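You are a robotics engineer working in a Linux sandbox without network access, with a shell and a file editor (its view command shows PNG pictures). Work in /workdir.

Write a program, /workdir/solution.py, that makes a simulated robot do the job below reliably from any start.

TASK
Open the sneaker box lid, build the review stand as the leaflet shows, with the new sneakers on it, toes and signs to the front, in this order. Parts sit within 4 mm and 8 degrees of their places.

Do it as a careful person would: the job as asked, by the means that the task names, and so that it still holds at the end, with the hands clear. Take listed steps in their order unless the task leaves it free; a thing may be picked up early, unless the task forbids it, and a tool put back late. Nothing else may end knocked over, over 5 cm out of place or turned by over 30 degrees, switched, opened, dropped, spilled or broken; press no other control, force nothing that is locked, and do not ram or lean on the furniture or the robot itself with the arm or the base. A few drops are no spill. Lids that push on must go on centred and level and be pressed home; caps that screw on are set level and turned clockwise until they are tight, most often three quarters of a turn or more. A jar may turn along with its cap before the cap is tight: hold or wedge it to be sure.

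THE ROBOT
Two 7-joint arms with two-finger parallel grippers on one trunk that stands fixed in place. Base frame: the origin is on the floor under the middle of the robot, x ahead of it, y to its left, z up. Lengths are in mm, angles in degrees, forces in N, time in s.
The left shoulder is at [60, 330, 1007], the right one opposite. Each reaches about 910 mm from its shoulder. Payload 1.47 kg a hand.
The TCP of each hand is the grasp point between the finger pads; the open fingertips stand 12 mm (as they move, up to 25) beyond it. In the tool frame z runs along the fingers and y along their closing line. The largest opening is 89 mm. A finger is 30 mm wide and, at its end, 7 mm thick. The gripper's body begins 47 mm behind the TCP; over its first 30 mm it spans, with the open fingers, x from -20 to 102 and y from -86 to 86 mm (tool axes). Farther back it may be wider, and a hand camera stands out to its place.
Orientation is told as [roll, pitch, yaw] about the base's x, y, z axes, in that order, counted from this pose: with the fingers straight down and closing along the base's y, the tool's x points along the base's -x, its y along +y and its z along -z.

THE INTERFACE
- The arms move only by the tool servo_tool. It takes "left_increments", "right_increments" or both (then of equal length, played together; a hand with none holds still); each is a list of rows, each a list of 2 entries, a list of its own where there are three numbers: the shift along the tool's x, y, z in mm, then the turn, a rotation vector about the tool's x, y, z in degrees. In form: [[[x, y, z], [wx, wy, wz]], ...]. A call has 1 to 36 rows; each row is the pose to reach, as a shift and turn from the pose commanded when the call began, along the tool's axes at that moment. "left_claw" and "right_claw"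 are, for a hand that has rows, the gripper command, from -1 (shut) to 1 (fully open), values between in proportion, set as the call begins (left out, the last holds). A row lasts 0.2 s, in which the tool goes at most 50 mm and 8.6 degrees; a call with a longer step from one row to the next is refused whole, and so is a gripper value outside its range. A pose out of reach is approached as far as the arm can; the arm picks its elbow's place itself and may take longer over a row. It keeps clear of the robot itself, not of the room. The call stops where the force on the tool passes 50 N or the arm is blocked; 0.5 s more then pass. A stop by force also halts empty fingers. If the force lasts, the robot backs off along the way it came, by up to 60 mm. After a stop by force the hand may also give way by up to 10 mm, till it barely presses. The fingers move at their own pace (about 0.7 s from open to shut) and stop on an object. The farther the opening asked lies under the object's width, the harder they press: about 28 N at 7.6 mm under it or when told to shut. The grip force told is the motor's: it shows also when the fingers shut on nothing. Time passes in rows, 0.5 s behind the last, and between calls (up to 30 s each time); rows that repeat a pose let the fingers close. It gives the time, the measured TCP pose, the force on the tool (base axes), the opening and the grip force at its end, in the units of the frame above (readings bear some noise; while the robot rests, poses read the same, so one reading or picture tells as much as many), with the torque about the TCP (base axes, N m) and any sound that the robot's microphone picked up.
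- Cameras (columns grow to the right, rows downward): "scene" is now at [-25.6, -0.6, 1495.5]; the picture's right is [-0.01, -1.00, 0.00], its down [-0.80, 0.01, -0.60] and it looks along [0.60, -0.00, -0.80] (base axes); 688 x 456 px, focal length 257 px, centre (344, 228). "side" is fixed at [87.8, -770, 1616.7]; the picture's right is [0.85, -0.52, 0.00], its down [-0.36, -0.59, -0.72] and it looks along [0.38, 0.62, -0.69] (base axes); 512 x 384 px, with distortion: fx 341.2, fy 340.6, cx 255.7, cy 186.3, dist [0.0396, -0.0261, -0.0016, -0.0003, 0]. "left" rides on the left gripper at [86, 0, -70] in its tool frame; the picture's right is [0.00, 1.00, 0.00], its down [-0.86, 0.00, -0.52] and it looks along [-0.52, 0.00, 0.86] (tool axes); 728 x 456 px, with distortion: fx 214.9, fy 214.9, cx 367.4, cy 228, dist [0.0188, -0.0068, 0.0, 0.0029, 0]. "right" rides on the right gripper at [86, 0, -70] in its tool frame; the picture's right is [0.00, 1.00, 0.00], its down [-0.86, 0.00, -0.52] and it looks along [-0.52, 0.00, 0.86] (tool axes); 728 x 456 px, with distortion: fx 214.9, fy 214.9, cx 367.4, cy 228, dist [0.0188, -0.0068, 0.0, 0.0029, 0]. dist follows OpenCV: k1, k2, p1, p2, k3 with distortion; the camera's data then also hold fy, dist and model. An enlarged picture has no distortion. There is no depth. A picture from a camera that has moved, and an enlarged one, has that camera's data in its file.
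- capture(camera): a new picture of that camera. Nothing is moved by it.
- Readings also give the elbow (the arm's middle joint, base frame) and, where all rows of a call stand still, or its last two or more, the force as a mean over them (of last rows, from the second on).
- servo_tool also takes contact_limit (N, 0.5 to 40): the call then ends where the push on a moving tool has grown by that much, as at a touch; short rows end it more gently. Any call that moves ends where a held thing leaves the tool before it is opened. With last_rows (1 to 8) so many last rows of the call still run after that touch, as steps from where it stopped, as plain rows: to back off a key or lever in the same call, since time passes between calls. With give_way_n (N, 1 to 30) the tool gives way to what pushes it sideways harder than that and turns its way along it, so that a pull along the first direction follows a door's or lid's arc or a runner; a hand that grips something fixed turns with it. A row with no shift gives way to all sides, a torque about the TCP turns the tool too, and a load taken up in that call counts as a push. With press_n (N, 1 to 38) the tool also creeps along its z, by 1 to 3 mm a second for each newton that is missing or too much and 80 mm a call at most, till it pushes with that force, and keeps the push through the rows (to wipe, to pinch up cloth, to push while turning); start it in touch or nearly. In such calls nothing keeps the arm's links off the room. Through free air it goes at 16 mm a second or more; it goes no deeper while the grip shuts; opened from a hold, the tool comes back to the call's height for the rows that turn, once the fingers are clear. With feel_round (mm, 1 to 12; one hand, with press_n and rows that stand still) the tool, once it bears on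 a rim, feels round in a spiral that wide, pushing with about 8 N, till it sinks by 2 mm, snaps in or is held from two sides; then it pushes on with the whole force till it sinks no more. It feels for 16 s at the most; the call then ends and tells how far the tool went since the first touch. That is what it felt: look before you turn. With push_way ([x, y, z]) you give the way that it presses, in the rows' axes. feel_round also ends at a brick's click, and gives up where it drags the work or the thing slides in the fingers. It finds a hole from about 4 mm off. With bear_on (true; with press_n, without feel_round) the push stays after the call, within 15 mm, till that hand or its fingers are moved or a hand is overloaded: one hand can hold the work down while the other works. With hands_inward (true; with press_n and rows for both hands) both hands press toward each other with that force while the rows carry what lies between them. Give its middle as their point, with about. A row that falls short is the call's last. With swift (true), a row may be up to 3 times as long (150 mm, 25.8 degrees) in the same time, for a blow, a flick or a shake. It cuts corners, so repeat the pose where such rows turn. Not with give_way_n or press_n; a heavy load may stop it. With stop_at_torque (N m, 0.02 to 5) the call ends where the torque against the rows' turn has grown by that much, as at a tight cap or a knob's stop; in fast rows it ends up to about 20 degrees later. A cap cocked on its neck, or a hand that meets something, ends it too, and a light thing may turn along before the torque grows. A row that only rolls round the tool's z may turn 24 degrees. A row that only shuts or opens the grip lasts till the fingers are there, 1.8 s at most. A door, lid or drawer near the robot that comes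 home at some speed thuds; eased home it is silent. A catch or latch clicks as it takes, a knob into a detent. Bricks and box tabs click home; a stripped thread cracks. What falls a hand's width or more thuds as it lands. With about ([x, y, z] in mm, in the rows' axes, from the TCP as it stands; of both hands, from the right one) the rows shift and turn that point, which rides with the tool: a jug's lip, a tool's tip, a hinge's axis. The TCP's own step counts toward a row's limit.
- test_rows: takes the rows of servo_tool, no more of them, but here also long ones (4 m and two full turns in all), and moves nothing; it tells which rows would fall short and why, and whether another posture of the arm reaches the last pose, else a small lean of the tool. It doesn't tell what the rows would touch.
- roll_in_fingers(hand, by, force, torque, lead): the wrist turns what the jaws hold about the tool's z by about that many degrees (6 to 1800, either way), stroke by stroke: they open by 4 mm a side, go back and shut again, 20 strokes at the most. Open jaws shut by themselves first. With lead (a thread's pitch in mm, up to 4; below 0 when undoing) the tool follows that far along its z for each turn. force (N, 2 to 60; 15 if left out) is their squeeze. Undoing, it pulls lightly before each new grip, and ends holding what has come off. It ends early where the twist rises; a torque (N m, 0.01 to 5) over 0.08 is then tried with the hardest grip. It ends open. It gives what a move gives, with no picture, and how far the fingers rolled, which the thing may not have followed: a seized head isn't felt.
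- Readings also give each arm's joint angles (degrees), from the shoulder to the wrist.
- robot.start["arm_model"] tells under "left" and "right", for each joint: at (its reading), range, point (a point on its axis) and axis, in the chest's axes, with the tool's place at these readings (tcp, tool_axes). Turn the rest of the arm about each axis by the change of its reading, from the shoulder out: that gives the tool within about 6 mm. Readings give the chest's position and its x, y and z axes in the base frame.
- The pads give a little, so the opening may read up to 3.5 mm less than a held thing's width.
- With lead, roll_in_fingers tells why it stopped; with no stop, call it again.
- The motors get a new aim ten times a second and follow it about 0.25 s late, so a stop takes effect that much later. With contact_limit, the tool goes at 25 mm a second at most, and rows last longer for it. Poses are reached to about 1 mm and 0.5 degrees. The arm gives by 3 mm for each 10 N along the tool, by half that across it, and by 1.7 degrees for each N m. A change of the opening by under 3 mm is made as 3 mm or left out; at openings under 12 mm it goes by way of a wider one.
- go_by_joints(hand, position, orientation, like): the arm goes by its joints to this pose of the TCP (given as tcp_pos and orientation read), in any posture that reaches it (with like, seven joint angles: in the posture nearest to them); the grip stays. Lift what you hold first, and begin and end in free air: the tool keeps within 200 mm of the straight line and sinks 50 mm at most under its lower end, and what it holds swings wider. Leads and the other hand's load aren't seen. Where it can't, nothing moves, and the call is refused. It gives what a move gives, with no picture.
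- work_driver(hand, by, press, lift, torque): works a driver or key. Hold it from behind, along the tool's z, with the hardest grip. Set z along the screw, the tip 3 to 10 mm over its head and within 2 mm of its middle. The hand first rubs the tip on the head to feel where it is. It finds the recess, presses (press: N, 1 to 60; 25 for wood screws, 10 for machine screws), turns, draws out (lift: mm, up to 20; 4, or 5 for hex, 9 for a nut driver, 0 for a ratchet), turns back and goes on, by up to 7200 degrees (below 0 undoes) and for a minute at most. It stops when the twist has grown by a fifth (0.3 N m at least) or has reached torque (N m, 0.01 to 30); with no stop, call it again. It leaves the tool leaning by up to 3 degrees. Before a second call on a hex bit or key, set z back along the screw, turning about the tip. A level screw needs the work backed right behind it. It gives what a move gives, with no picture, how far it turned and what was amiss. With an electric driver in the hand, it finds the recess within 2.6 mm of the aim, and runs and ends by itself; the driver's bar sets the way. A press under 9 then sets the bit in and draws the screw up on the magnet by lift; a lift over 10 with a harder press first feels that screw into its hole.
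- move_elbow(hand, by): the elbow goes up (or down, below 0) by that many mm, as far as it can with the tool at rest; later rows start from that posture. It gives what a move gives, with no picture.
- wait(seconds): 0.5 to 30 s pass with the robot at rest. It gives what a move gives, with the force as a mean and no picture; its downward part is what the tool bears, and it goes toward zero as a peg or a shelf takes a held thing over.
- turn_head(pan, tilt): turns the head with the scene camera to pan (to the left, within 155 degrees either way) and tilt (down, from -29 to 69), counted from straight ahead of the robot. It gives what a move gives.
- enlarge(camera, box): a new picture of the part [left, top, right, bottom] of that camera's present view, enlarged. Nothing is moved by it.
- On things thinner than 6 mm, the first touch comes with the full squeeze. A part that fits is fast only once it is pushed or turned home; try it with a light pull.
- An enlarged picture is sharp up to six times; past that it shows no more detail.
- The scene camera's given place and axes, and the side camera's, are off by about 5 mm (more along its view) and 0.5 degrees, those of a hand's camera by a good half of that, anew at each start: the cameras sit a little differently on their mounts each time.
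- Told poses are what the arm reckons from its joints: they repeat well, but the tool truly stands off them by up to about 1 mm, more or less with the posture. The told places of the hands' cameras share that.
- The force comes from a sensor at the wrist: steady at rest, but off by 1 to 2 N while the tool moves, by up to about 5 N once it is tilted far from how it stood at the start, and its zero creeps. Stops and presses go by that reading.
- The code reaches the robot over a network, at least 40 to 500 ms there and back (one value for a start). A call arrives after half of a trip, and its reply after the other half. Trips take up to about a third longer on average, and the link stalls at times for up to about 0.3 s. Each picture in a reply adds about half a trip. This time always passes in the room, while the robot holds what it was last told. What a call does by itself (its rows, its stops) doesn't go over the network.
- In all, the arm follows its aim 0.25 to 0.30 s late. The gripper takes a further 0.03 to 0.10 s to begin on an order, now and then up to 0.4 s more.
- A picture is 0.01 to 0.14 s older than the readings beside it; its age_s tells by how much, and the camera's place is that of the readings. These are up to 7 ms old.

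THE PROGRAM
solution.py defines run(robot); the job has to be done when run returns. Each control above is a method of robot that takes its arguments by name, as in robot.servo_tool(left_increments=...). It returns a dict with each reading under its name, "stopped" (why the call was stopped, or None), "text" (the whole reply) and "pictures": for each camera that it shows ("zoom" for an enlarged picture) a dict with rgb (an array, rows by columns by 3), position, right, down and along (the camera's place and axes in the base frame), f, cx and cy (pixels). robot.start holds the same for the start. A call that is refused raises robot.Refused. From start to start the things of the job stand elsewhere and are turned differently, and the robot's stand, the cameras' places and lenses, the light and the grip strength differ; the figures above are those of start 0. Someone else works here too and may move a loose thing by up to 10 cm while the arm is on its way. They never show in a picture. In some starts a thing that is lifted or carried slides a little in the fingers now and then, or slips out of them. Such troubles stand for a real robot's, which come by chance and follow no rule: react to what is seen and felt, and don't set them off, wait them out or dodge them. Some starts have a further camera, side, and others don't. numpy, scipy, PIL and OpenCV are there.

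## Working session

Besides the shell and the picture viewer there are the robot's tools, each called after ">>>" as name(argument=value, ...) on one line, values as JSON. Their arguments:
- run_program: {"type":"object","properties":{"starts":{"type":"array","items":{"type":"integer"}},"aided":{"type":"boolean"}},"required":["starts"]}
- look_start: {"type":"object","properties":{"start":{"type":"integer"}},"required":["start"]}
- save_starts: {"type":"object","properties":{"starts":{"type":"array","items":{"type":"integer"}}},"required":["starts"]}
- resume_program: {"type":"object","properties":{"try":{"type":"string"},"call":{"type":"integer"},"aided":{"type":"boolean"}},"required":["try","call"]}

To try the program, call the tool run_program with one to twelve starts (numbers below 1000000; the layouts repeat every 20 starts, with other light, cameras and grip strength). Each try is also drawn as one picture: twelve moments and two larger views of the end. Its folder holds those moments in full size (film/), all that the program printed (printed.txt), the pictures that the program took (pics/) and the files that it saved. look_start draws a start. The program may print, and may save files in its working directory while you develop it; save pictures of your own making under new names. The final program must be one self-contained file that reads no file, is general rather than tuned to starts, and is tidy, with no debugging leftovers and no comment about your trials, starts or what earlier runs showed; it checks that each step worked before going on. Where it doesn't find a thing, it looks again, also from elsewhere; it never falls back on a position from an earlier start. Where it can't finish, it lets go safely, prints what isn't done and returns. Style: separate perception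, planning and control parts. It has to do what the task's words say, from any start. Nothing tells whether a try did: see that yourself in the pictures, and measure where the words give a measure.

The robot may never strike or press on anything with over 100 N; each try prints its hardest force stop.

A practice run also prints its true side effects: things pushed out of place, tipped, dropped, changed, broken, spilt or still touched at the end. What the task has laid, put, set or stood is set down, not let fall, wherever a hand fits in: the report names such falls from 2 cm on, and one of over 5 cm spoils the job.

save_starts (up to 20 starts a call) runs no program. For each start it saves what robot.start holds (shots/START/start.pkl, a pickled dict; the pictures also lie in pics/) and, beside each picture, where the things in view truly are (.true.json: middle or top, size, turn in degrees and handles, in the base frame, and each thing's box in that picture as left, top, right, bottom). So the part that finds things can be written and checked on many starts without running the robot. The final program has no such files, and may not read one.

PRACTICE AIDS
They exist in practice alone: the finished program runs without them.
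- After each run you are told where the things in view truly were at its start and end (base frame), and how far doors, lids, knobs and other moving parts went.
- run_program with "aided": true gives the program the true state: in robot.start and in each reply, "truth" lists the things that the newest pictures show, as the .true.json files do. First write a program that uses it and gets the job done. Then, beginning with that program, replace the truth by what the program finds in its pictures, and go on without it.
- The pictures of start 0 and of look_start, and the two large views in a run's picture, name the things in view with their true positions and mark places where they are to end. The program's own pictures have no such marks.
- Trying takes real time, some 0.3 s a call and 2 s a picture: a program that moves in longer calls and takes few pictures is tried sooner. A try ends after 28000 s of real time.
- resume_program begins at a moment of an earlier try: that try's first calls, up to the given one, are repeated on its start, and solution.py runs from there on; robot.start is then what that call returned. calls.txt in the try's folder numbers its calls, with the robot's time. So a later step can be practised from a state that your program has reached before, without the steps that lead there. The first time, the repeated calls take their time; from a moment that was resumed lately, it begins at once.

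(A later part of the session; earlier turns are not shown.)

```bash
cd /workdir && cat src/d_search.py src/e_eyes.py
```

```text
# ======================================================================================
# Perception: the search for things, and what is known of them
# ======================================================================================

class Evidence:
    """What a view tells at a coarse grain: edges by their direction, and likeness to a kind's colours.

    The lines of the known things tell nothing, nor does what the robot or a screen covers or the picture lacks.
    """

    WAYS, UNKNOWN = 12, 0.3

    def __init__(self, view, kind, place, grain, known, screens=()):
        self.view, self.kind = view, kind
        self.shrink = min(1.0, 2.5 / (grain * view.scale(place)))
        self.grain = max(grain * view.scale(place) * self.shrink, 1.5)
        level = cv2.resize(view.level, None, fx=self.shrink, fy=self.shrink, interpolation=cv2.INTER_AREA)
        self.size = np.array(level.shape[1::-1])
        covered = self.covered(screens)
        edges = self.edges(level, covered | self.explained(known))
        tints = np.array([likeness(level, colours) for colours in [kind.colours] + [colours for colours, _ in kind.patches]])
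        tints[:, covered] = 0.6
        self.layers = np.concatenate([edges, tints, 0.5 + 0 * tints[:1]])
        self.busy = np.maximum(edges.max(0), covered)

    def pixels(self, points):
        return (self.view.project(points) + 0.5) * self.shrink - 0.5

    def widened(self, mask):
        return cv2.dilate(mask, np.ones((int(self.grain) + 2,) * 2, np.uint8)) > 0

    def covered(self, screens):
        mask = np.zeros(self.size[::-1], np.uint8)
        for shape, frame in itertools.chain(screens, self.view.own):
            for corners in filter(len, (self.view.in_front(apply(frame, solid.corners)) for solid in shape.solids)):
                cv2.fillConvexPoly(mask, cv2.convexHull(self.pixels(corners).astype(np.int32)), 1)
        mask = self.widened(mask)
        mask[[0, -1]] = mask[:, [0, -1]] = True
        return mask

    def explained(self, known):
        """For each direction, where a line of a known thing runs about that way."""
        masks = np.zeros((self.WAYS, *self.size[::-1]), np.uint8)
        for thing in known:
            points, ways = thing.kind.shape.lines_from(apply(inverse(thing.frame), self.view.eye))
            shown = self.view.shows(apply(thing.frame, points))
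            ends = np.stack([self.pixels(apply(thing.frame, (points + side * ways)[shown])) for side in (-4, 4)], 1)
            for stroke, layer in zip(ends.round().astype(np.int32), self.layer_of(*(ends[:, 1] - ends[:, 0]).T)):
                cv2.line(masks[layer], *stroke.tolist(), 1)
        return np.array([self.widened(masks[np.arange(k - 1, k + 2) % self.WAYS].max(0)) for k in range(self.WAYS)])

    def edges(self, level, mute):
        slope_x, slope_y = (cv2.Sobel(level, cv2.CV_32F, *order, scale=0.125) for order in ((1, 0), (0, 1)))
        plain, crossed = (slope_x ** 2 - slope_y ** 2).sum(-1), 2 * (slope_x * slope_y).sum(-1)
        strength, angle = np.hypot(plain, crossed) ** 0.5, np.arctan2(crossed, plain) / 2
        here = np.stack(np.meshgrid(*(np.arange(count) for count in self.size)), -1)
        step = np.stack([np.cos(angle), np.sin(angle)], -1)
        crest = strength >= np.maximum(self.view.read(strength, here + step), self.view.read(strength, here - step))
        strength = crest * clarity(strength, level, 1.5 * Trace.FAINT, grain_of(strength, level))
        disc = cv2.getStructuringElement(cv2.MORPH_ELLIPSE, (2 * round(0.8 * self.grain) + 1,) * 2)
        layers = np.array([cv2.GaussianBlur(cv2.dilate(~mute[k] * strength * np.cos(angle - k * np.pi / self.WAYS) ** 12, disc),
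                                            (0, 0), 0.4 * self.grain) for k in range(self.WAYS)])
        return np.maximum(layers - 0.7 * layers.min(0), np.float32(self.UNKNOWN) * mute)

    def values(self, layer, x, y, z):
        """The layers' values at points in the camera's frame."""
        scale = np.float32(self.view.focal * self.shrink) / np.maximum(z, 1)
        column, row = (np.clip(across * scale + np.float32((centre + 0.5) * self.shrink), 0, size - 1).astype(np.int32)
                       for across, centre, size in zip((x, y), self.view.centre, self.size))
        return self.layers.ravel()[(layer * self.size[1] + row) * self.size[0] + column]

    def lookup(self, layer, places, offsets):
        """The layers' values at the offsets from each place."""
        frame = self.view.frame
        return self.values(layer, *(((places - frame[:3, 3]) @ frame[:3, :3]).astype(np.float32).T[:, :, None]
                                    + (offsets @ frame[:3, :3]).astype(np.float32).T[:, None]))

    def layer_of(self, run_x, run_y):
        return np.round(np.arctan2(run_x, -run_y) * self.WAYS / np.pi).astype(np.int32) % self.WAYS

    def promising(self, middles):
        """Which middles of a thing have edges and the right colour nearby, or can't be seen."""
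        span = 2 * int(0.4 * self.kind.shape.radius * self.view.scale(middles.mean(0)) * self.shrink) + 3
        tint, busy = cv2.blur(self.layers[self.WAYS], (span // 2 + 1,) * 2), cv2.dilate(self.busy, np.ones((span, span)))
        column, row = np.clip(self.pixels(middles).round(), 0, self.size - 1).astype(int).T
        return (tint[row, column] > 0.25) & (busy[row, column] > 0.4)

    def merits(self, middles, rotations):
        """For poses of any sort, each given by its middle and its rotation: edge support and colour."""
        frame = self.view.frame
        turns, centres = (frame[:3, :3].T @ rotations).astype(np.float32), ((middles - frame[:3, 3]) @ frame[:3, :3]).astype(np.float32)
        outlooks = np.argmin((centres[:, None] @ turns)[:, 0] @ OUTLOOKS.T, axis=1)
        points, ways, faces = ((turns @ table[outlooks].transpose(0, 2, 1)).transpose(1, 0, 2) for table in self.kind.aspects[:3])
        points, faces = points + centres.T[:, :, None], faces + centres.T[:, :, None]
        layers = self.layer_of(*(ways[:2] * points[2] - ways[2] * points[:2]))
        patches = self.WAYS + 1 + self.kind.aspects[3][outlooks].astype(np.int32)
        return self.values(layers, *points).mean(1), self.values(patches, *faces).mean(1)

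    def votes(self, places, frame):
        """For the shape, posed by the frame over each place: edge support, its weight, and colour."""
        shape, there = self.kind.shape, shifted(frame, places.mean(0))
        eye = apply(inverse(there), self.view.eye)
        points, ways = shape.lines_from(eye, 150)
        runs = self.view.project(apply(there, points + ways)) - self.view.project(apply(there, points))
        lengths = np.linalg.norm(runs, axis=1) / self.view.scale(there[:3, 3])
        skin = self.kind.skin[::len(self.kind.skin) // 60 + 1]
        inner = shape.middle + 0.85 * (skin[~shape.blocks(eye, skin, -shape.sunk)] - shape.middle)
        return (self.lookup(self.layer_of(*runs.T), places, apply(frame, points)) @ lengths, lengths.sum(),
                self.lookup(self.WAYS, places, apply(frame, inner)).mean(1))


def search(evidence, kind, places, rest, headings):
    """The likeliest poses of a thing that rests in this way on one of the places, with their scores."""
    if kind is not BOARD:
        places = places[np.mean([one.promising(places + apply(rest, kind.shape.middle)) for one in evidence], axis=0) > 0.7]
    tiles = np.unique(places[:, :2] // max(120, 2 * kind.shape.radius), axis=0, return_inverse=True)[1].ravel()
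    found = []
    for tile in (places[tiles == k] for k in set(tiles)):
        for frame in (pose(rotation=rz(angle)) @ rest for angle in headings):
            support, weight, tint = (np.sum(column, axis=0) for column in zip(*(one.votes(tile, frame) for one in evidence)))
            scores = support / (weight + 1) * np.minimum(0.2 + tint / len(evidence), 1)
            for _ in range(3):
                found.append((scores.max(), shifted(frame, tile[scores.argmax()])))
                scores[np.linalg.norm(tile - tile[scores.argmax()], axis=1) < 0.5 * kind.shape.radius] = 0
    return found


class Swarm:
    """The search for a thing that may lie in any way: many random poses, each a middle and a rotation,
    climb toward what the views show in ever smaller steps, and the weaker ones drop out."""

    COUNTS = (1600, 1100, 800, 550, 400, 300, 200, 150, 100, 100, 80, 60)

    def __init__(self, views, kind, world, place):
        self.kind, self.things, self.dice = kind, world.known(), np.random.default_rng(0)
        self.leeway, grain = 12 + 20 * (len(world.unsure) > 1), 2.5 + kind.shape.radius / 17
        self.coarse, self.fine = ([Evidence(view, kind, place, share * grain, self.things) for view in views] for share in (1, 0.55))

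    @staticmethod
    def merits(evidence, middles, rotations):
        edges, tints = np.mean([one.merits(middles, rotations) for one in evidence], axis=0)
        return (edges + 0.15) * (tints + 0.2)

    def faults(self, middles, rotations):
        """How far the poses are from just touching other things: sunk into them, or afloat."""
        skin = self.kind.skin[::len(self.kind.skin) // 50 + 1] - self.kind.shape.middle
        points = middles[:, None] + skin @ rotations.transpose(0, 2, 1)
        gaps = distances(points.reshape(-1, 3), self.things, 40).reshape(len(middles), -1)
        return 0.05 * np.maximum(-gaps - 4, 0).mean(1) + 0.006 * np.maximum(gaps.min(1) - self.leeway, 0)

    def scatter(self, places):
        """The best of many random poses over the places."""
        shape = self.kind.shape
        step, low, high = max(4, shape.radius / 12), places.min(0), places.max(0) + 200 * EZ
        middles = grid(*(np.arange(start, end, step) for start, end in zip(low, high)))
        middles = middles[np.mean([one.promising(middles) for one in self.coarse], axis=0) > 0.7]
        gaps = distances(np.vstack([middles, low]), self.things, shape.radius)[:-1]
        middles = np.vstack([middles[(gaps > 0.3 * (shape.high - shape.low).min()) & (gaps < 0.8 * shape.radius)], low])
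        middles = middles[self.dice.integers(len(middles), size=(np.clip(len(middles) // 1500, 25, 80), 10000))]
        rotations = Rotation.random(middles.size // 3, self.dice).as_matrix().reshape(len(middles), -1, 3, 3)
        scores = np.concatenate([self.merits(self.coarse, *batch) for batch in zip(middles, rotations)])
        best = np.argsort(-scores)[:8000]
        return middles.reshape(-1, 3)[best], rotations.reshape(-1, 3, 3)[best], scores[best]

    def climb(self, evidence, middles, rotations, size):
        """Each pose, or the best of some random ones near it."""
        shape, tries = self.kind.shape, min(16000 // len(middles), 80)
        steps = size * self.dice.normal(size=(len(middles), tries, 6)) * self.dice.random((len(middles), tries, 1))
        steps[:, 0] = 0
        middles = (middles[:, None] + (12 + 0.12 * shape.radius) * steps[..., :3]).reshape(-1, 3)
        twists = Rotation.from_rotvec((16 * shape.radius / shape.girths * steps[..., 3:]).reshape(-1, 3), degrees=True)
        rotations = np.repeat(rotations, tries, axis=0) @ twists.as_matrix()
        scores = self.merits(evidence, middles, rotations)
        best = scores.reshape(-1, tries).argmax(1) + tries * np.arange(len(steps))
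        return middles[best], rotations[best], scores[best]

    def survivors(self, middles, rotations, scores, count):
        """Which poses go on: the best ones, but no near copies and only a few from any one spot."""
        order, radius = np.argsort(self.faults(middles, rotations) - scores), self.kind.shape.radius
        if len(order) < 1000:
            marks = np.c_[middles[order] / radius, 0.5 * rotations[order].reshape(-1, 9)]
            order = order[~np.tril(np.linalg.norm(marks[:, None] - marks, axis=2) < 0.15, -1).any(1)]
        taken, cells = collections.Counter(), map(tuple, middles[order] // radius)
        return order[[taken.update([cell]) or taken[cell] <= count / 12 + 1 for cell in cells]][:count]

    def search(self, places):
        """The likeliest poses over the places, the best first."""
        middles, rotations, scores = self.scatter(places)
        for k, count in enumerate(self.COUNTS):
            keep = self.survivors(middles, rotations, scores, count)
            middles, rotations, scores = self.climb(self.coarse if k < 6 else self.fine, middles[keep], rotations[keep], 0.85 ** k)
        return [pose(middles[k], rotations[k]) @ pose(-self.kind.shape.middle) for k in self.survivors(middles, rotations, scores, 30)]

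    def allows(self, frame):
        return self.faults(apply(frame, self.kind.shape.middle)[None], frame[None, :3, :3])[0] < 0.03


def ink_seen(views, kind, frame, screens):
    """Above zero where the views show print on the kind's patch of ink, below zero where they show none."""
    points, total = apply(frame, kind.ink), 0.0
    for view in views:
        facing = unit(view.eye - points[0]) @ -frame[:3, 0]
        shown = points[view.shows(points, screens)]
        if facing > 0.2 and len(shown) > len(points) / 2:
            brightness = view.read(view.level, view.project(shown)[None])[0, :, 1]
            total += facing * (min(np.ptp(np.percentile(brightness, [12, 85])), 0.7) - 0.3)
    return total


def facing(views, kind, frame, screens, loyalty=0.0):
    """Of the poses with the same outline, the one whose print lies where the views show it."""
    if kind.ink is None:
        return frame
    merits = [ink_seen(views, kind, frame @ like, screens) - loyalty * (k > 0) for k, like in enumerate(kind.likes)]
    return frame @ kind.likes[np.argmax(merits)]


BELOW = (TABLE, CLUTTER, MAT, RACK, BASE, OPEN_BOX)


class World:
    """The things that have been found, and where they are.

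    The unsure ones may have left their places. Mirages are places where a part was thought to be and could not be had.
    """

    SURE, LEAST, FAINT = 0.6, 0.42, 0.35

    def __init__(self, things=()):
        self.things, self.unsure, self.mirages = list(things), set(), []

    def add(self, kind, frame):
        self.things.append(Thing(kind, frame))
        return self.things[-1]

    def remove(self, thing):
        self.things = self.others(thing)
        for carrier in self.things:
            carrier.riders = [rider for rider in carrier.riders if rider is not thing]

    def of(self, kind):
        return [thing for thing in self.things if thing.kind is kind]

    def others(self, *skipped):
        return [thing for thing in self.things if thing not in skipped]

    def known(self, *skipped):
        return self.others(*skipped, *self.unsure)

    def screens(self, *skipped):
        return [(thing.kind.shape, thing.frame) for thing in self.known(*skipped) if thing.kind not in (TABLE, CLUTTER, MAT)]

    def floor(self, spots):
        """The spots, each lifted to the top that a thing would stand on there."""
        places = np.c_[spots, np.full(len(spots), np.nan)]
        for thing in self.things:
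            if thing.kind in FLOORS:
                slab = thing.kind.shape.solids[0]
                top = thing.frame[2, 3] + slab.corners[:, 2].max()
                over = slab.distance(apply(inverse(thing.frame), np.c_[spots, np.full(len(spots), top - 1)])) < 0
                places[over, 2] = np.fmax(places[over, 2], top)
        return places[~np.isnan(places[:, 2])]

    def bears(self, kind, frame):
        """Whether one level top lies under all of a thing in this pose."""
        corners = apply(frame, kind.shape.corners)
        under = self.floor(corners[:, :2])
        return len(under) == len(corners) and np.all(np.abs(under[:, 2] - corners[:, 2].min()) < 1)

    def candidates(self, views, kind, places, grain, rests, headings=None):
        """The best few poses of a search that differ from each other."""
        below = [thing for thing in self.things if thing.kind in BELOW]
        evidence = [Evidence(view, kind, places.mean(0), grain, below, self.screens(*below)) for view in views]
        found = []
        for rest in rests:
            upright = [same for same in kind.twins + kind.likes[1:] if np.allclose(rest[2, :3] @ same[:3, :3], rest[2, :3])]
            reach = np.linalg.norm(apply(rest, kind.shape.corners)[:, :2], axis=1).max()
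            span = 360 / len(upright)
            turns = np.linspace(0, span, int(span / min(np.degrees(1.8 * grain / reach), 15)) + 1, endpoint=False)
            found += search(evidence, kind, places, rest, turns if headings is None else headings)
        return self.distinct(kind, [frame for _, frame in sorted(found, key=lambda pair: -pair[0])[:300]], 4 * grain, 25)

    def distinct(self, kind, frames, distance, angle):
        """The first few of the poses that differ from each other."""
        chosen = []
        for frame in frames:
            if len(chosen) < 16 and not any(self.alike(kind, frame, other, distance, angle) for other in chosen):
                chosen.append(frame)
        return chosen

    @staticmethod
    def alike(kind, first, second, distance, angle):
        centre = pose(kind.shape.middle)
        return any(np.all(np.array(apart(first @ twin @ centre, second @ centre)) < (distance, angle))
                   for twin in kind.twins)

    def settle(self, views, kind, frame, skipped=(), reach=4.0, tipping=False):
        """The best pose near a guess: as it rests there or, where the pictures differ, tipped."""
        screens = self.screens(*skipped)
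        best = best_fit(fit_kind(views, kind, frame, screens, FLAT, width) for width in (reach, 1.8))
        if not tipping or best.score > self.SURE + 0.05:
            return best

        def lowest(frame):
            return apply(frame, kind.shape.corners)[:, 2].min()

        corners = apply(best.frame, kind.shape.corners)
        axes = np.linalg.svd((corners - corners.mean(0)) * [1, 1, 0], full_matrices=False)[2][:2]
        starts = [best.frame] + [turned(best.frame, turn(angle * axis), corners.mean(0)) for angle in (6, -6, 14, -14) for axis in axes]
        fits = [fit_kind(views, kind, raised(start, lowest(frame) - lowest(start)), screens, TIPPED, reach + 1.5) for start in starts]
        return plainer_fit(best, best_fit([best] + [fit for fit in fits if lowest(fit.frame) > lowest(frame) - (9 if kind is OPEN_BOX else 4)]))

    def is_free(self, kind, frame):
        """Whether no known thing lies where this one would."""
        shape, fixtures = kind.shape, [thing for thing in self.things if not thing.kind.grips]
        core = shape.middle + 0.6 * (kind.skin - shape.middle)
        parts = [thing for thing in self.known(*fixtures) if not (thing.kind in BARS and kind in SOCKETED)]
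        return (clearance(apply(frame, core[shape.distance(core) < 0]), parts, 1) > 0
                and clearance(apply(frame, [shape.middle]), fixtures, 50) > -shape.distance(shape.middle) - 3)

    def doubt(self, kind, frame):
        """How much plainer a part has to show here, after mirages on the same spot."""
        middle = apply(frame, kind.shape.middle)
        return min(0.06 * sum(other is kind and np.linalg.norm(spot - middle) < 30 for other, spot in self.mirages), 0.12)

    def homes(self, kind):
        """The poses in which the rack can hold a part."""
        return [rack.frame @ pose((*spot, 0)) @ like for rack in self.of(RACK) for spot in HOMES.get(kind, ()) for like in kind.likes]

    def fits(self, views, kind, places, rests, headings=None, tipping=False):
        """The fits of a search that differ from each other, the best first."""
        grain = float(np.clip(kind.shape.radius / 28, 3, 7))
        starts = self.candidates(views, kind, places, grain, rests, headings)[:16 if kind in PARTS else 4] + self.homes(kind)
        return self.ranked(kind, [self.settle(views, kind, frame, reach=grain + 1, tipping=tipping and k < 4).loosened()
                                  for k, frame in enumerate(starts)])

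    def ranked(self, kind, fits):
        fits = sorted(fits, key=lambda fit: -fit.score)
        return [fit for k, fit in enumerate(fits) if not any(self.alike(kind, fit.frame, other.frame, 6, 15) for other in fits[:k])]

    def rests_near(self, kind, frame):
        """Yields the pose in which a part lies flat on a top, if it hardly differs from this one."""
        for rest in (rest @ twin for rest in kind.steady for twin in kind.twins):
            if rest[2, :3] @ frame[2, :3] > np.cos(np.radians(6)):
                middle = apply(frame, kind.shape.middle)
                level = turned(frame, Rotation.align_vectors([EZ], [frame[:3, :3] @ rest[2, :3]])[0].as_matrix(), middle)
                drops = apply(level, kind.shape.corners)[:, 2].min() - self.floor(middle[None, :2])[:, 2]
                yield from (raised(level, -drop) for drop in drops if abs(drop) < 4)

    def fallen_fits(self, views, kind, places):
        """Fits of a part that may have come to rest in any way over the places, or in a seat; the best first."""
        seats = [self.of(BASE)[0].frame @ step.seat @ like for step in STEPS if step.kind is kind for like in kind.likes]
        fits = self.fits(views, kind, places, kind.rests) + [self.settle(views, kind, seat).loosened() for seat in seats]
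        fits = [fit for fit in fits if self.is_free(kind, fit.frame)]
        if not any(fit.score > self.SURE + 0.15 for fit in fits):
            swarm = Swarm(views, kind, self, places.mean(0))
            for frame in self.distinct(kind, swarm.search(places), 6, 12):
                fit = best_fit(fit_kind(views, kind, frame, self.screens(), TIPPED, reach) for reach in (3, 6)).loosened()
                fit = plainer_fit(best_fit([self.settle(views, kind, rest).loosened() for rest in self.rests_near(kind, fit.frame)] or [fit]), fit)
                fits += [fit] * bool(swarm.allows(fit.frame) and self.is_free(kind, fit.frame))
        return self.ranked(kind, fits)

    def find_pair(self, views, places):
        """Adds both sneakers, if the views show two, and tells the feet apart by their lines; gives how many show."""
        pair = []
        for fit in self.fits(views, SHOES[0], places, SHOES[0].rests[:1]):
            if len(pair) < 2 and fit.score > self.LEAST and all(apart(fit.frame, other)[0] > 60 for other in pair):
                pair.append(fit.frame)
        if len(pair) == 2:
            def merit(fits):
                as_worn = apply(inverse(fits[0].frame), fits[1].frame[:3, 3])[1] < 0
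                return fits[0].score + fits[1].score + 0.04 * as_worn

            orders = [[self.settle(views, kind, frame) for kind, frame in zip(SHOES, order)] for order in (pair, pair[::-1])]
            for kind, fit in zip(SHOES, max(orders, key=merit)):
                self.add(kind, fit.frame)
        return len(pair)

    def fit_held(self, views, kind, tool, grasp):
        """A part's pose in the tool's frame, if it shows. It can slide down and swing between the pads; a sneaker also squashes."""
        down, hold = unit(-tool[2, :3] * [1, 0, 1]), inverse(grasp.tool)
        pivot = pinched(kind, grasp.tool, grasp.width).mean(0)
        plumb = tool @ pose(pivot, np.c_[np.cross(EY, down), EY, down])
        slips = ([pose(slide * down) for slide in range(0, 31, 5)] + [pose(slide * EZ) for slide in (6, 12)]
                 + [turned(np.eye(4), ry(swing), pivot) for swing in (-28, -19, -12, -6, 6, 12, 19, 28)])

        def fit(spread, reach, start=np.eye(4)):
            return fit_kind(views, kind, tool @ start @ hold, self.screens(), spread, reach, basis=plumb)

        if kind in SHOES:
            squashes = [np.diag([1, share, 1, 1]) for share in (0.84, 0.855, 0.87, 0.885, 0.9, 0.93, 0.96, 1)]
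            fits = {fit((3, 1.5, 3, 3, 5, 3), reach, squash): squash for squash in squashes for reach in (2, 5)}
            best = best_fit(fits)
            squash = fits[best]
            if best.score < self.SURE - kind.allowance:
                best = best_fit([best] + [fit((5, 1.5, 5, 3, 8, 3), 5, slip @ squash) for slip in slips])
            best.frame = best.frame @ inverse(hold) @ inverse(squash) @ hold
        else:
            fits = [fit((1.5, 0.3, 3, 0.3, 5, 0.3), reach, slip) for slip in slips for reach in (2, 4)]
            for one in fits:
                slide = plumb[2, 3] - apply(one.frame @ grasp.tool, pivot)[2]
                one.score -= 0.001 * slide if slide > -3 else 0.1
            best = plainer_fit(fit((0.2, 0.1, 0.1, 0.1, 0.3, 0.1), 1.5), best_fit(fits))
        return inverse(tool) @ best.frame if best.score > self.FAINT else None

    def track(self, views, thing, span=0, least=LEAST):
        """Measures a thing anew on its level, and looks for it within the span if it isn't plainly there; tells whether it was seen."""
        kind = thing.kind
        best = self.settle(views, kind, thing.frame, [thing])
        if span and best.loosened().score < self.SURE:
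            places = thing.frame[:3, 3] + grid(*[np.arange(-span, span + 1, kind.shape.radius / 35)] * 2, [0])
            headings, tipping = heading(thing.frame) + np.arange(-40, 41, 4), kind is OPEN_BOX and best.score < least
            rivals = World(self.known(thing, *thing.riders)).fits(views, kind, places, [np.eye(4)], headings, tipping)
            best = plainer_fit(best.loosened(), best_fit([best] + rivals))
        if best.score > least - kind.allowance:
            thing.move(best.frame)
        return thing.frame is best.frame

    def still_there(self, views, thing):
        """Whether a part shows about where it was; if so, it is measured anew."""
        fit = self.settle(views, thing.kind, thing.frame, [thing]).loosened()
        if fit.score > self.SURE - thing.kind.allowance:
            thing.move(fit.frame)
        return thing.frame is fit.frame

    def confirm(self, views, thing):
        """Measures a large thing that should hardly have moved, and of which little may show; tells whether it was seen."""
        best = fit_kind(views, thing.kind, thing.frame, self.screens(thing), NUDGED, 3)
        if best.count >= 100:
            best = plainer_fit(best, self.settle(views, thing.kind, thing.frame, [thing]))
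        seen = best.count >= 40 and best.score > self.LEAST + 0.05
        if seen:
            thing.move(best.frame)
        return seen

    def track_seated(self, views, thing, seat, play):
        """Measures a part that should sit in a seat, within this play, or else stands proud of it; tells whether it was seen."""
        kind, screens = thing.kind, self.screens(thing)
        start = min((seat @ like for like in kind.likes), key=lambda option: apart(option, thing.frame)[1])
        seated = best_fit(fit_kind(views, kind, start, screens, play, reach, basis=seat) for reach in (2, 4))
        free = [fit_kind(views, kind, raised(start, height), screens, (5, 5, 5, 4, 4, 4), 4) for height in (8, 16)]
        proud = [fit for fit in free if apply(fit.frame, kind.shape.middle)[2] > apply(seat, kind.shape.middle)[2] + 6]
        best = plainer_fit(seated, best_fit([seated] + proud))
        if best.score > self.FAINT:
            thing.frame = facing(views, kind, best.frame, screens, 0.15)
        return best.score > self.FAINT

    def tie(self, view, thing):
        """Corrects the camera of this one view by a thing whose pose is known; tells whether it shows there."""
        mounts, view.mounts = view.mounts, dict(view.mounts)
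        fit = fit_kind([view], thing.kind, thing.frame, self.screens(thing), FIXED, 3, [view.camera])
        if fit.count < 25 or fit.score < self.LEAST:
            view.mounts = mounts
        return view.mounts is not mounts


class Eyes:
    """Takes enlarged pictures, and knows the cameras' mounts and what the robot hides from them."""

    def __init__(self, link, hands):
        self.link, self.hands, self.mounts = link, hands, {}
        self.plain = {name: View(link.robot.start["pictures"][name], name, {}) for name in ("scene", *hands)}
        self.riding = {side: inverse(hand.frame) @ self.plain[side].told for side, hand in hands.items()}

    def face(self, target):
        offset = target - self.plain["scene"].eye
        pan, tilt = np.degrees([np.arctan2(offset[1], offset[0]), np.arctan2(-offset[2], np.hypot(*offset[:2]))])
        self.link.call("turn_head", pan=float(pan), tilt=float(min(tilt, 68)))
        self.plain["scene"] = View(self.link.call("capture", camera="scene")["pictures"]["scene"], "scene", {})

    def look(self, camera, target, half):
        """A view of what lies within half a span of the target."""
        plain = self.plain[camera]
        if camera in self.hands:
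            plain.told = self.hands[camera].frame @ self.riding[camera]
        reach = plain.size / 2 * np.clip(2 * half * plain.scale(target) / plain.size[1], 1 / 6, 1)
        centre = np.clip(plain.project(target), reach, plain.size - reach)
        reply = self.link.call("enlarge", camera=camera, box=np.r_[centre - reach, centre + reach].round().astype(int).tolist())
        view = View(reply["pictures"]["zoom"], camera, self.mounts)
        for side, hand in self.hands.items():
            gripper = hand_shape(round(hand.gap))
            view.own += ([(Shape(gripper.solids[:5], lines=[]), hand.frame)] if side == camera else
                         [(gripper, hand.frame), (hand.arm.shape(hand.reading("joint angles")), np.eye(4))])
            if hand.load:
                view.own.append((hand.load.kind.shape, hand.frame @ hand.hold))
        return view
```

```bash
cd /workdir && cat src/f_planning.py
```

```text
# ======================================================================================
# Planning: reach, clearance, grasps and routes
# ======================================================================================

SIDES = ("right", "left")
DOWN = np.diag([1.0, -1.0, -1.0])


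def hand_axes(yaw, tilt=0.0):
    """The camera's side points toward yaw, and the fingers lean that way by tilt."""
    return rz(yaw) @ ry(-tilt) @ DOWN


class Arm:
    """The kinematics of one arm, for many poses at once."""

    RADIUS, WRIST = 54, 247

    def __init__(self, model, chest):
        self.zero, self.limits = np.array(model["at"]), np.array(model["range"])
        self.points = apply(chest, model["point"])
        self.axes = unit(np.array(model["axis"]) @ chest[:3, :3].T)
        self.tool = chest @ pose(model["tcp"], np.transpose(model["tool_axes"]))
        self.shoulder = self.points[0]

    def chain(self, joints):
        """The joints' points and axes and the tool's pose."""
        angles = np.radians(joints - self.zero)[:, :, None, None]
        frames = np.tile(np.eye(4), (len(joints), 1, 1))
        points, axes = [], []
        for k, (point, axis) in enumerate(zip(self.points, self.axes)):
            points.append(frames[:, :3, :3] @ point + frames[:, :3, 3])
            axes.append(frames[:, :3, :3] @ axis)
            cross = np.cross(np.eye(3), axis)
            rotation = np.eye(3) + np.sin(angles[:, k]) * cross + (1 - np.cos(angles[:, k])) * (cross @ cross)
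            frames[:, :3, 3] += (frames[:, :3, :3] @ (point - rotation @ point)[..., None])[..., 0]
            frames[:, :3, :3] = frames[:, :3, :3] @ rotation
        return np.stack(points, 1), np.stack(axes, 1), frames @ self.tool

    def shape(self, joints):
        """Blocks around the limbs."""
        points, cube = self.chain(joints[None])[0][0, [0, 2, 3, 5, 6]], grid(*[(-self.RADIUS, self.RADIUS)] * 3)
        return Shape([Solid(np.vstack([start + cube, end + cube])) for start, end in zip(points, points[1:])], lines=[])

    def bearing(self, position):
        offset = position - self.shoulder
        return np.degrees(np.arctan2(offset[..., 1], offset[..., 0]))

    def solve(self, tools):
        """Joint angles with the elbow up, and the strain of each posture (infinite where out of reach)."""
        tools = np.asarray(tools)
        joints = np.tile([0.0, 15, 0, 90, 0, 60, 0], (len(tools), 1))
        joints[:, 0] = self.bearing(tools[:, :3, 3] - self.WRIST * tools[:, :3, 2]) * self.axes[0, 2]
        _, axes, reached = self.chain(joints)
        rest = reached[:, :3, :3].transpose(0, 2, 1) @ tools[:, :3, :3]
        roll = np.arctan2(rest[:, 1, 0] - rest[:, 0, 1], rest[:, 0, 0] + rest[:, 1, 1])
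        joints[:, 6] = np.degrees(roll) * np.sum(axes[:, 6] * reached[:, :3, 2], axis=1)
        for _ in range(24):
            points, axes, reached = self.chain(joints)
            twist = Rotation.from_matrix(tools[:, :3, :3] @ reached[:, :3, :3].transpose(0, 2, 1)).as_rotvec()
            error = np.c_[(tools[:, :3, 3] - reached[:, :3, 3]) / 300, twist]
            slopes = np.concatenate([np.cross(axes, reached[:, None, :3, 3] - points) / 300, axes], 2)
            wish = -np.radians(joints) * [0, 0, 0.5, 0, 0.08, 0, 0]
            error_left = error - (wish[:, None] @ slopes)[:, 0]
            matrix = slopes.transpose(0, 2, 1) @ slopes + 0.001 * np.eye(6)
            step = wish + (slopes @ np.linalg.solve(matrix, error_left[..., None]))[..., 0]
            joints += np.degrees(step / np.maximum(np.abs(step).max(1, keepdims=True) / 0.35, 1))
            joints[:, 3] = np.maximum(joints[:, 3], 30)
        joints[:, 6] = wrap(joints[:, 6])
        room = np.minimum(joints - self.limits[:, 0], self.limits[:, 1] - joints).min(1)
        strain = (np.maximum(65 - joints[:, 3], 0) * 0.8 + np.maximum(45 - room, 0) * 0.6
                  + np.maximum(25 - joints[:, 5], 0) * 0.4 + np.maximum(np.abs(joints[:, 4]) - 60, 0) * 0.8)
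        fine = (np.abs(error).max(1) < 0.006) & (room > 14) & (joints[:, 3] > 38) & (np.abs(joints[:, 4]) < 105)
        return joints, np.where(fine, strain, np.inf)

    def strain_among(self, tools, things):
        """As solve, but a posture whose forearm comes near a thing counts as out of reach."""
        joints, strain = self.solve(tools)
        points = self.chain(joints)[0]
        forearm = np.stack([points[:, 5] + share * (points[:, 3] - points[:, 5]) for share in (0, 0.2, 0.4)], 1)
        room = distances(forearm.reshape(-1, 3), things, self.RADIUS + 20).reshape(-1, 3).min(1) - self.RADIUS
        return joints, np.where(room > 6, strain + 20 - room, np.inf)

    def can_run(self, path, things):
        """Whether the joints get through the poses without a jump; the poses at both ends are taken on trust."""
        joints, strain = self.strain_among(path, things)
        return np.all(strain[1:-1] < np.inf) and np.abs(np.diff(joints[strain < np.inf], axis=0)).max(initial=0) < 45


class Grasp:
    """The tool's pose in a part's frame, with the part's width and the opening to come and go with.

    A hollow grasp has one finger inside the part; in a shallow one the fingertips skim the top that it lies on.
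    """

    def __init__(self, tool, width, dislike=0.0, hollow=False, shallow=False):
        self.tool, self.width, self.dislike, self.hollow, self.shallow = tool, width, dislike, hollow, shallow
        self.opening = min(round(width) + (10 if shallow else 18), 88)

    def at(self, tool):
        """The same grasp, with the tool elsewhere on the part."""
        return Grasp(tool, self.width, self.dislike, self.hollow, self.shallow)

    def backed_off(self, tool, distance):
        """The tool's pose after it has gone this far up, or out of the hollow, square to the line along which it shuts."""
        up = tool[:3, :3] @ self.tool[2, :3] if self.hollow else EZ
        return shifted(tool, distance * unit(up - (up @ tool[:3, 1]) * tool[:3, 1]))

    def hover(self, thing, tool):
        """The tool's pose above the part, with the fingertips higher than it."""
        return self.backed_off(tool, max(60, thing.corners[:, 2].max() - tool[2, 3] + 50))

    def points(self, tools):
        """Points on the open hand in these poses, and on the shut hand in the first."""
        return np.vstack([swept(hand_points(self.opening), tools), apply(tools[0], hand_points(round(self.width)))])

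    def path(self):
        """The tool's poses, in the part's frame, on its straight way to the part in the other hand."""
        return [self.backed_off(self.tool, back) if self.hollow else self.tool @ pose(-back * EZ) for back in (0, 25, 50, 80)]


@functools.cache
def grasps_of(kind):
    """All grasps of a kind of part, with shallower ones for when it lies on its side."""
    grasps, lying = [], [rest @ twin for rest in kind.rests[1:] for twin in kind.twins]
    lying = [rest for k, rest in enumerate(lying) if not any(np.allclose(rest[2], other[2]) for other in lying[:k])]
    for grip in kind.grips:
        hollow, first = grip.way_in is not None, -EZ if grip.axis[2] < 0.9 else EX
        for angle, side, depth in itertools.product([grip.way_in] if hollow else range(0, 360, 15), (1, -1), grip.depths):
            approach = turn(angle * grip.axis) @ unit(first - (first @ grip.axis) * grip.axis)
            axes = np.c_[np.cross(side * grip.axis, approach), side * grip.axis, approach]
            tool = pose(grip.point - (fingertip(grip.width) - depth) * approach, axes)
            grasp = Grasp(tool, grip.width, grip.dislike + 0.6 * (max(grip.depths) - depth), hollow=hollow)
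            points = apply(tool, hand_points(grasp.opening))
            if hollow or kind.shape.distance(points).min() > 3:
                grasps.append(grasp)
                for rest in lying if depth == min(grip.depths) and not hollow else ():
                    lift = 1 - apply(rest @ tool, hand_points(round(grip.width)))[:, 2].min()
                    shallow = shifted(tool, lift * rest[2, :3])
                    area = 4 * len(pinched(kind, shallow, grip.width)) if lift > 0 and approach @ rest[2, :3] < -0.6 else 0
                    if area > 40:
                        grasps.append(Grasp(shallow, grip.width, grip.dislike + 1500 / area, shallow=True))
    return grasps


@functools.cache
def room_between(first, second):
    """How far two hands that hold one part stay apart, coming and going."""
    return min(hand_shape(round(gap)).distance(apply(inverse(one.tool), other.points(other.path))).min()
               for one, other in ((first, second), (second, first)) for gap in (one.width, one.opening))


# A hand takes a thing with a grasp to a place; there the other hand may take it over for its own move.
Move = collections.namedtuple("Move", "cost thing side grasp place onward", defaults=[None, None])


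def cheapest(moves):
    return min(filter(None, moves), key=lambda move: move.cost, default=None)


class Planner:
    """Chooses grasps, places, viewpoints and routes among the things that the world holds."""

    STEEPEST, MARGINS, EASY = 76, (2.5, 0.5, -2.0), 90

    def __init__(self, arms, world):
        self.arms, self.world, self.dice = arms, world, np.random.default_rng(0)
        self.banned, self.margin, self.working = [], self.MARGINS[0], None

    def reach_costs(self, side, tools, things):
        """The cost of working at each pose and a little above it."""
        tools, arm = np.array(tools).reshape(-1, 4, 4), self.arms[side]
        tilts = np.degrees(np.arccos(np.clip(-tools[:, 2, 2], -1, 1)))
        wrists = tools[:, :3, 3] - arm.WRIST * tools[:, :3, 2]
        chosen = np.flatnonzero((tilts < self.STEEPEST) & (np.linalg.norm(wrists - arm.shoulder, axis=1) < 725))
        costs = np.full(len(tools), np.inf)
        if len(chosen):
            above = tools[chosen] + pose(55 * EZ) - np.eye(4)
            strain = arm.strain_among(np.vstack([tools[chosen], above]), things)[1]
            costs[chosen] = strain.reshape(2, -1).max(0) + 0.25 * tilts[chosen]
        return costs

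    def crowding(self, grasp, thing, things):
        """The cost of the hand's nearness to things as it comes down on a part, shuts and opens."""
        tools = [grasp.backed_off(thing.frame @ grasp.tool, z) for z in (0, 20, 45)]
        points = grasp.points(tools)
        room = clearance(points, things, 10)
        if (room < self.margin or room < 0 and clearance(points, [other for other in things if other.kind in CARDBOARD], 1) < 0
                or not grasp.hollow and clearance(swept(hand_points(grasp.opening), tools), [thing], 1) < 0):
            return np.inf
        return 0.4 * (10 - room) ** 2

    def is_banned(self, side, tool):
        """Whether a pick much like this one has gone wrong."""
        return any(side == other and np.all(np.array(apart(tool, failed)) < (20, 12)) for other, failed in self.banned)

    def picks(self, thing, things):
        """The ways to take a part as it stands, as moves without a place."""
        crowding, moves = functools.cache(lambda grasp: self.crowding(grasp, thing, things)), []
        for side in SIDES:
            grasps = [grasp for grasp in grasps_of(thing.kind) if not self.is_banned(side, thing.frame @ grasp.tool)]
            costs = self.reach_costs(side, [thing.frame @ grasp.tool for grasp in grasps], things) + 6 * (side != self.working)
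            moves += [Move(cost + grasp.dislike + crowding(grasp), thing, side, grasp)
                      for cost, grasp in zip(costs, grasps) if cost < np.inf and crowding(grasp) < np.inf]
        return moves

    def transfer(self, picks, places, things):
        """The best move that begins with one of the picks and ends at one of the places."""
        options = []
        for side in SIDES:
            moves = [pick._replace(place=place @ twin) for pick in picks if pick.side == side
                     for place in places for twin in pick.thing.kind.twins]
            costs = self.reach_costs(side, [move.place @ move.grasp.tool for move in moves], things)
            options += [move._replace(cost=move.cost + cost) for move, cost in zip(moves, costs) if cost < np.inf]
        best, least = None, np.inf
        for move in sorted(options, key=lambda option: option.cost):
            if move.cost < least:
                cost = move.cost + self.crowding(move.grasp, Thing(move.thing.kind, move.place), things)
                if cost < least:
                    best, least = move._replace(cost=cost), cost
        return best

    def stages(self, kind, things):
        """Free places where a part can wait: for each roomy spot and each way of resting, its poses there."""
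        mat, base = (self.world.of(floor)[0].frame for floor in (MAT, BASE))
        standing = [thing for thing in things if thing.kind not in (TABLE, MAT, BASE)]
        parts = [thing for thing in standing if thing.kind is not RACK]
        yield [home for home in self.world.homes(kind) if clearance(apply(home, kind.skin), parts) > 8]
        spots = np.vstack([apply(mat, grid(range(-130, 131, 20), range(-590, 200, 20), [0])), apply(base, [(32, 0, 0)])])
        spots = self.world.floor(spots[:, :2])
        to_rims = np.linalg.norm(spots[:, None, :2] - apply(base, BASE.shape.points)[:, :2], axis=2).min(1)
        merits = (np.minimum(distances(spots + 15 * EZ, standing, 90), to_rims + 15)
                  - 0.08 * np.abs(np.linalg.norm(spots - self.arms["right"].shoulder, axis=1) - 560))
        for _ in range(5):
            spot = spots[merits.argmax()]
            merits[np.linalg.norm(spots - spot, axis=1) < 70] = -np.inf
            for rest in kind.steady:
                frames = [pose(spot, rz(angle)) @ rest for angle in range(0, 360, 30)]
                yield [frame for frame in frames
                       if self.world.bears(kind, frame) and clearance(apply(frame, kind.skin), standing) > 10]

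    def set_aside(self, picks, things):
        """A move to any place where the part can wait."""
        stages = self.stages(picks[0].thing.kind, things) if picks else []
        return next(filter(None, (self.transfer(picks, frames, things) for frames in stages)), None)

    def regrasp(self, picks, place, things):
        """A move to a stage from which another grasp gets the part to the place."""
        for frames in self.stages(picks[0].thing.kind, things) if picks else []:
            firsts = sorted(filter(None, (self.transfer(picks, [frame], things) for frame in frames)), key=lambda move: move.cost)
            seconds = (self.transfer(self.picks(Thing(move.thing.kind, move.place), things), [place], things) for move in firsts)
            pairs = (first._replace(cost=first.cost + second.cost) for first, second in zip(firsts, seconds) if second)
            best = cheapest(itertools.islice(pairs, 4))
            if best:
                return best
        return None

    def meeting(self, first, second, things):
        """The move that holds the part out, low over the table, where the other hand takes it for the second move."""
        grasps = {move.side: move.grasp for move in (first, second)}
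        across = Rotation.align_vectors([EY], [grasps["right"].tool[:3, 2] - grasps["left"].tool[:3, 2]])[0].as_matrix()
        board = self.world.of(MAT)[0].frame[:3, 3]
        options = grid(board[0] + np.array([-90, -40]), (-80, 0, 80), (900, 950, 1000, 1050), (-20, 0, 20), range(0, 360, 30))
        frames = np.array([pose(option[:3], rz(option[3]) @ ry(option[4]) @ across) @ pose(-first.grasp.tool[:3, 3]) for option in options])
        costs = 0.15 * (options[:, 2] - 900) + 0.1 * (board[0] - options[:, 0]) + 4 * max(10 - room_between(first.grasp, second.grasp), 0)
        for side, grasp in grasps.items():
            tools = frames @ grasp.tool
            costs[tools[:, 2, 2] > 0.1] = np.inf
            for tool in (grasp.tool, grasp.path[-1]):
                chosen = np.flatnonzero(costs < np.inf)
                costs[chosen] += 0.5 * self.arms[side].strain_among(frames[chosen] @ tool, things)[1] if len(chosen) else 0
        points = np.vstack([grasp.points(grasp.path[::3]) for grasp in grasps.values()] + [first.thing.kind.skin])
        return next((first._replace(cost=first.cost + second.cost + costs[k], place=frames[k], onward=second) for k in np.argsort(costs)
                     if costs[k] < np.inf and clearance(apply(frames[k], points), things, 31) > 30), None)

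    def handover(self, picks, place, things):
        """A move that brings the part to the other hand, which gets it to the place."""
        kind = picks[0].thing.kind if picks else None
        seconds = [move._replace(thing=picks[0].thing, place=place @ twin) for twin in (kind.twins if picks else [])
                   for move in self.picks(Thing(kind, place @ twin), things) if move.grasp.dislike < 10]
        pairs = sorted(((first, second) for first in picks for second in seconds if first.side != second.side
                        and first.grasp.tool[:3, 2] @ second.grasp.tool[:3, 2] < 0.5), key=lambda pair: pair[0].cost + pair[1].cost)
        roomy = (pair for pair in pairs[:600] if room_between(pair[0].grasp, pair[1].grasp) > 3)
        return cheapest(self.meeting(*pair, things) for pair in itertools.islice(roomy, 10))

    def unblock(self, thing, loose):
        """A move that takes a neighbour out of the hand's way to the part."""
        neighbours = [other for other in loose if other is not thing]
        options = []
        for pick in self.picks(thing, self.world.others(*loose)):
            blockers = [other for other in neighbours if self.crowding(pick.grasp, thing, [other]) == np.inf]
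            options.append((pick.cost + 30 * len(blockers), pick, blockers))
        for _, pick, blockers in sorted((option for option in options if option[2]), key=lambda option: option[0])[:6]:
            room = Thing(Kind("room for the hand", hand_shape(pick.grasp.opening)), thing.frame @ pick.grasp.tool)
            moves = [self.set_aside(self.picks(other, self.world.others(other)), self.world.others(other) + [room])
                     for other in blockers]
            if any(moves):
                return cheapest(moves)
        return None

    def next_move(self, choices, place, loose):
        """The first move toward getting one of the parts to the place, and whether it gets it there."""
        kind = choices[0].kind
        in_the_way = [thing for thing in loose if clearance(apply(place, kind.skin), [thing]) < 2]
        for self.margin in self.MARGINS:
            starts = [(self.picks(thing, self.world.others(thing)), self.world.others(thing)) for thing in in_the_way[:1] or choices]
            if in_the_way and in_the_way[0].kind is not kind:
                move, final = self.set_aside(*starts[0]), []
            else:
                final = [self.transfer(picks, [place], things) for picks, things in starts]
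                if not any(move and move.cost < self.EASY for move in final):
                    final += [self.handover(picks, place, things) for picks, things in starts]
                move = cheapest(final) or cheapest(self.regrasp(picks, place, things) for picks, things in starts)
            move = move or cheapest(self.unblock(thing, loose) for thing in in_the_way[:1] or choices)
            if move:
                return move, any(move is one for one in final)
        return None, False

    def lid_stroke(self, box):
        """The side, and the poses in which one finger hooks under the lid's rim and leads it over the hinge."""
        def tool(angle, out, up, along_hinge, slant):
            axes = rx(55 - 0.8 * max(0, angle - 40)) @ DOWN @ ry(slant)
            tip = HINGE + along_hinge * EX + rx(-angle) @ [0, -out, up]
            return box.frame @ pose(tip - axes @ [-14 * np.sign(slant), LID_GAP / 2, fingertip(LID_GAP)], axes)

        stations = [(0, 250, -46), (0, 213.5, -46), (0, 215, 9)] + [(angle, 208, -46) for angle in range(15, 161, 5)]
        options = []
        for side, along_hinge, slant in itertools.product(SIDES, (-40, -70, -100), (0, 12, 24)):
            path = [tool(*station, along_hinge, slant) for station in stations]
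            strain = self.arms[side].strain_among(path + [raised(path[0], 80)], self.world.others(box))[1].max()
            room = clearance(swept(hand_points(LID_GAP), path[:3]), self.world.others(box), 10)
            options.append((strain + 0.6 * slant - 0.1 * along_hinge + 5 * (10 - room), side, path))
        return min(options, key=lambda option: option[0])[1:]

    def base_way(self, base):
        """Poses through which the base comes to face the front within easy reach; none if it stands so."""
        board, things = self.world.of(MAT)[0].frame, [thing for thing in self.world.others(base, *base.riders) if thing.kind not in (TABLE, MAT)]
        farthest, askew = max(565, board[0, 3] - 45), wrap(heading(base.frame) - heading(board))
        if abs(askew) < 6 and base.frame[0, 3] < farthest + 12:
            return []
        outline, options = along(rounded(130, 120, 12, 12), 15)[0], []
        turns = [angle for angle in (-askew, 360 * np.sign(askew) - askew) if abs(angle) < 200]
        for spot, angle in itertools.product(grid(board[0, 3] + np.arange(-50, 41, 10), base.frame[1, 3] + np.arange(-70, 71, 10)), turns):
            there = pose((*spot, base.frame[2, 3]), base.frame[:3, :3])
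            spins = [turned(there, rz(part), there[:3, 3]) for part in np.linspace(0, angle, int(abs(angle) / 10) + 2)]
            corners = [base.frame] + spins + [shifted(spins[-1], min(farthest - spot[0], 0) * EX)]
            room = clearance(swept(outline, corners), things, 16)
            length = np.linalg.norm(spot - base.frame[:2, 3]) + max(spot[0] - farthest, 0)
            options.append((0.1 * length + 0.02 * abs(angle) + 0.2 * (16 - room) ** 2, corners))
        return evenly(min(options, key=lambda option: option[0])[1], 4, 2)

    def base_stroke(self, base, handle, way):
        """The pick of the handle, a part in the base, that leads the base farthest, and how many poses it gets through."""
        things, seat, options = self.world.others(handle, base), inverse(base.frame) @ handle.frame, []
        stations, self.margin = list(range(0, len(way) - 1, 5)) + [len(way) - 1], self.MARGINS[1]
        for pick in self.picks(handle, self.world.others(handle)):
            if pick.grasp.width < 10 and pick.grasp.dislike < 5:
                tools = [way[k] @ seat @ pick.grasp.tool for k in stations]
                joints, strain = self.arms[pick.side].strain_among(tools, things)
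                fine = ((strain < 30) & (np.abs(np.diff(joints[:, 6], prepend=joints[0, 6])) < 60)
                        & [clearance(apply(tool, hand_points(pick.grasp.opening)), things) > 2 for tool in tools])
                count = np.cumprod(fine).sum()
                if count > 1:
                    options.append((0.3 * (pick.cost + strain[:count].max()) - stations[count - 1], pick, stations[count - 1] + 1))
        return min(options, key=lambda option: option[0], default=(0, None, 0))[1:]

    def viewpoint(self, side, target, distance, twist, tilt, points):
        """A free pose, near the wished twist and tilt, from which the hand's camera looks at the target."""
        arm, options = self.arms[side], grid((distance, distance + 50, distance + 100), range(-90, 91, 15), range(0, 56, 5))
        axes = [hand_axes(arm.bearing(target), option[2]) @ rz(option[1]) for option in options]
        tools = [pose(target - one @ (CAMERA + option[0] * SIGHT), one) for option, one in zip(options, axes)]
        costs = arm.strain_among(tools, self.world.things)[1] + np.abs(options - (distance, twist, tilt)) @ (0.15, 0.3, 0.5)
        return next((tools[k] for k in np.argsort(costs) if costs[k] < np.inf
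                     and clearance(apply(tools[k], points), self.world.things, 31) > 30), None)

    def leg(self, side, start, goal, step):
        """Poses on a straight line; the hand rolls the way that its last joint can follow."""
        ends, arm = [], self.arms[side]
        for frame in (start, goal):
            axes = frame[:3, :3] @ DOWN
            yaw = np.degrees(np.arctan2(axes[1, 0] - axes[0, 1], axes[0, 0] + axes[1, 1]))
            bearing = arm.bearing(frame[:3, 3] - arm.WRIST * frame[:3, 2])
            ends.append(np.r_[frame[:3, 3], bearing + wrap(yaw - bearing), turn_vector(rz(-yaw) @ axes)])
        change = ends[1] - ends[0]
        if apart(start, goal)[1] < 20:
            change[3] = wrap(change[3])
        count = int(max(np.linalg.norm(change[:3]) / step, np.linalg.norm(change[3:]) / 7.5)) + 1
        values = ends[0] + np.outer(np.arange(1, count + 1) / count, change)
        return [pose(value[:3], rz(value[3]) @ turn(value[4:]) @ DOWN) for value in values]

    def route(self, side, start, goal, points):
        """Poses from start to goal that keep the points, given in the tool's frame, clear of all things.

        The hand goes up, across and down where that is free, and else by a detour.
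        """
        things, arm = self.world.things, self.arms[side]
        tight = min(clearance(apply(frame, points), things, 18) for frame in (start, goal)) - 2
        needed = tight if np.all(np.array(apart(start, goal)) < 12) else 16
        inward = unit((arm.shoulder - (start[:3, 3] + goal[:3, 3]) / 2) * [1, 1, 0])
        rises = range(-30 * int(abs(start[2, 3] - goal[2, 3]) / 30), 241, 30)
        for rise, pull in sorted(itertools.product(rises, (0, 90)), key=lambda pair: abs(pair[0]) + 1.5 * pair[1]):
            level = max(start[2, 3], goal[2, 3]) + rise
            first, last = (raised(frame, max(level - frame[2, 3], 0)) for frame in (start, goal))
            across = self.leg(side, first, last, 40)
            bulge = pull * np.sin(np.pi * np.arange(1, len(across) + 1) / len(across))
            across = [shifted(frame, amount * inward) for frame, amount in zip(across, bulge)]
            path = evenly([start, first] + across + [goal], 40)
            if (arm.can_run(path, things) and clearance(swept(points, path), things, 18) > tight
                    and clearance(swept(points, evenly([first] + across, 20)), things, 18) > needed):
                return path
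        return self.detour(side, start, goal, points)

    def way_points(self, side, start, goal):
        """Poses within reach: both ends, the columns above them, and random ones about the line between them."""
        arm, line = self.arms[side], [start] * 8 + self.leg(side, start, goal, 20) + [goal] * 8
        frames = [raised(end, height) for end in (start, goal) for height in range(20, 221, 20)]
        for k in self.dice.integers(len(line), size=700):
            frame = shifted(line[k], self.dice.choice((40, 110)) * (self.dice.normal(size=3) + EZ))
            outward = rz(arm.bearing(frame[:3, 3])) @ -EY * self.dice.choice((0, 0, 12, 25))
            frames.append(turned(frame, turn(outward), frame[:3, 3]))
        strain = arm.strain_among(frames, self.world.things)[1]
        return [start, goal] + [frame for frame, value in zip(frames, strain) if value < 45]

    def detour(self, side, start, goal, points):
        """The shortest free way through a net of way points; its legs are tested only as they come into question."""
        things, arm = self.world.things, self.arms[side]
        frames = np.array(self.way_points(side, start, goal))
        rooms = np.array([clearance(apply(frame, points), things, 20) for frame in frames])
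        over_end = np.any([np.all(frames[:, :2, 3] == end[:2, 3], axis=1) for end in (start, goal)], axis=0)
        frames, rooms = frames[over_end | (rooms > 14)], rooms[over_end | (rooms > 14)]
        marks = (frames[:, :3, 3:] + 150 * frames[:, :3, :3]).reshape(-1, 9)
        lengths = np.linalg.norm(marks[:, None] - marks, axis=2) / 3 ** 0.5
        costs = np.where(lengths < 170, lengths * (1 + 0.06 * (20 - np.minimum(rooms[:, None], rooms))) + 20, np.inf)

        @functools.cache
        def free_leg(first, second):
            leg = self.leg(side, frames[first], frames[second], 16)
            needed = min(rooms[first], rooms[second], 14) - 2
            if arm.can_run([frames[first]] + leg, things) and clearance(swept(points, leg), things, 14) > needed:
                return leg + leg[-1:]
            costs[first, second] = costs[second, first] = np.inf
            return None

        for _ in range(300):
            onward, chain = dijkstra(costs, indices=1, return_predecessors=True)[1], [0]
            while chain[-1] > 1 or len(chain) == 1:
                chain.append(onward[chain[-1]])
            if chain[-1] != 1:
                break
            legs = [free_leg(*pair) for pair in zip(chain, chain[1:])]
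            if all(legs):
                return sum(legs, [])
        return None
```

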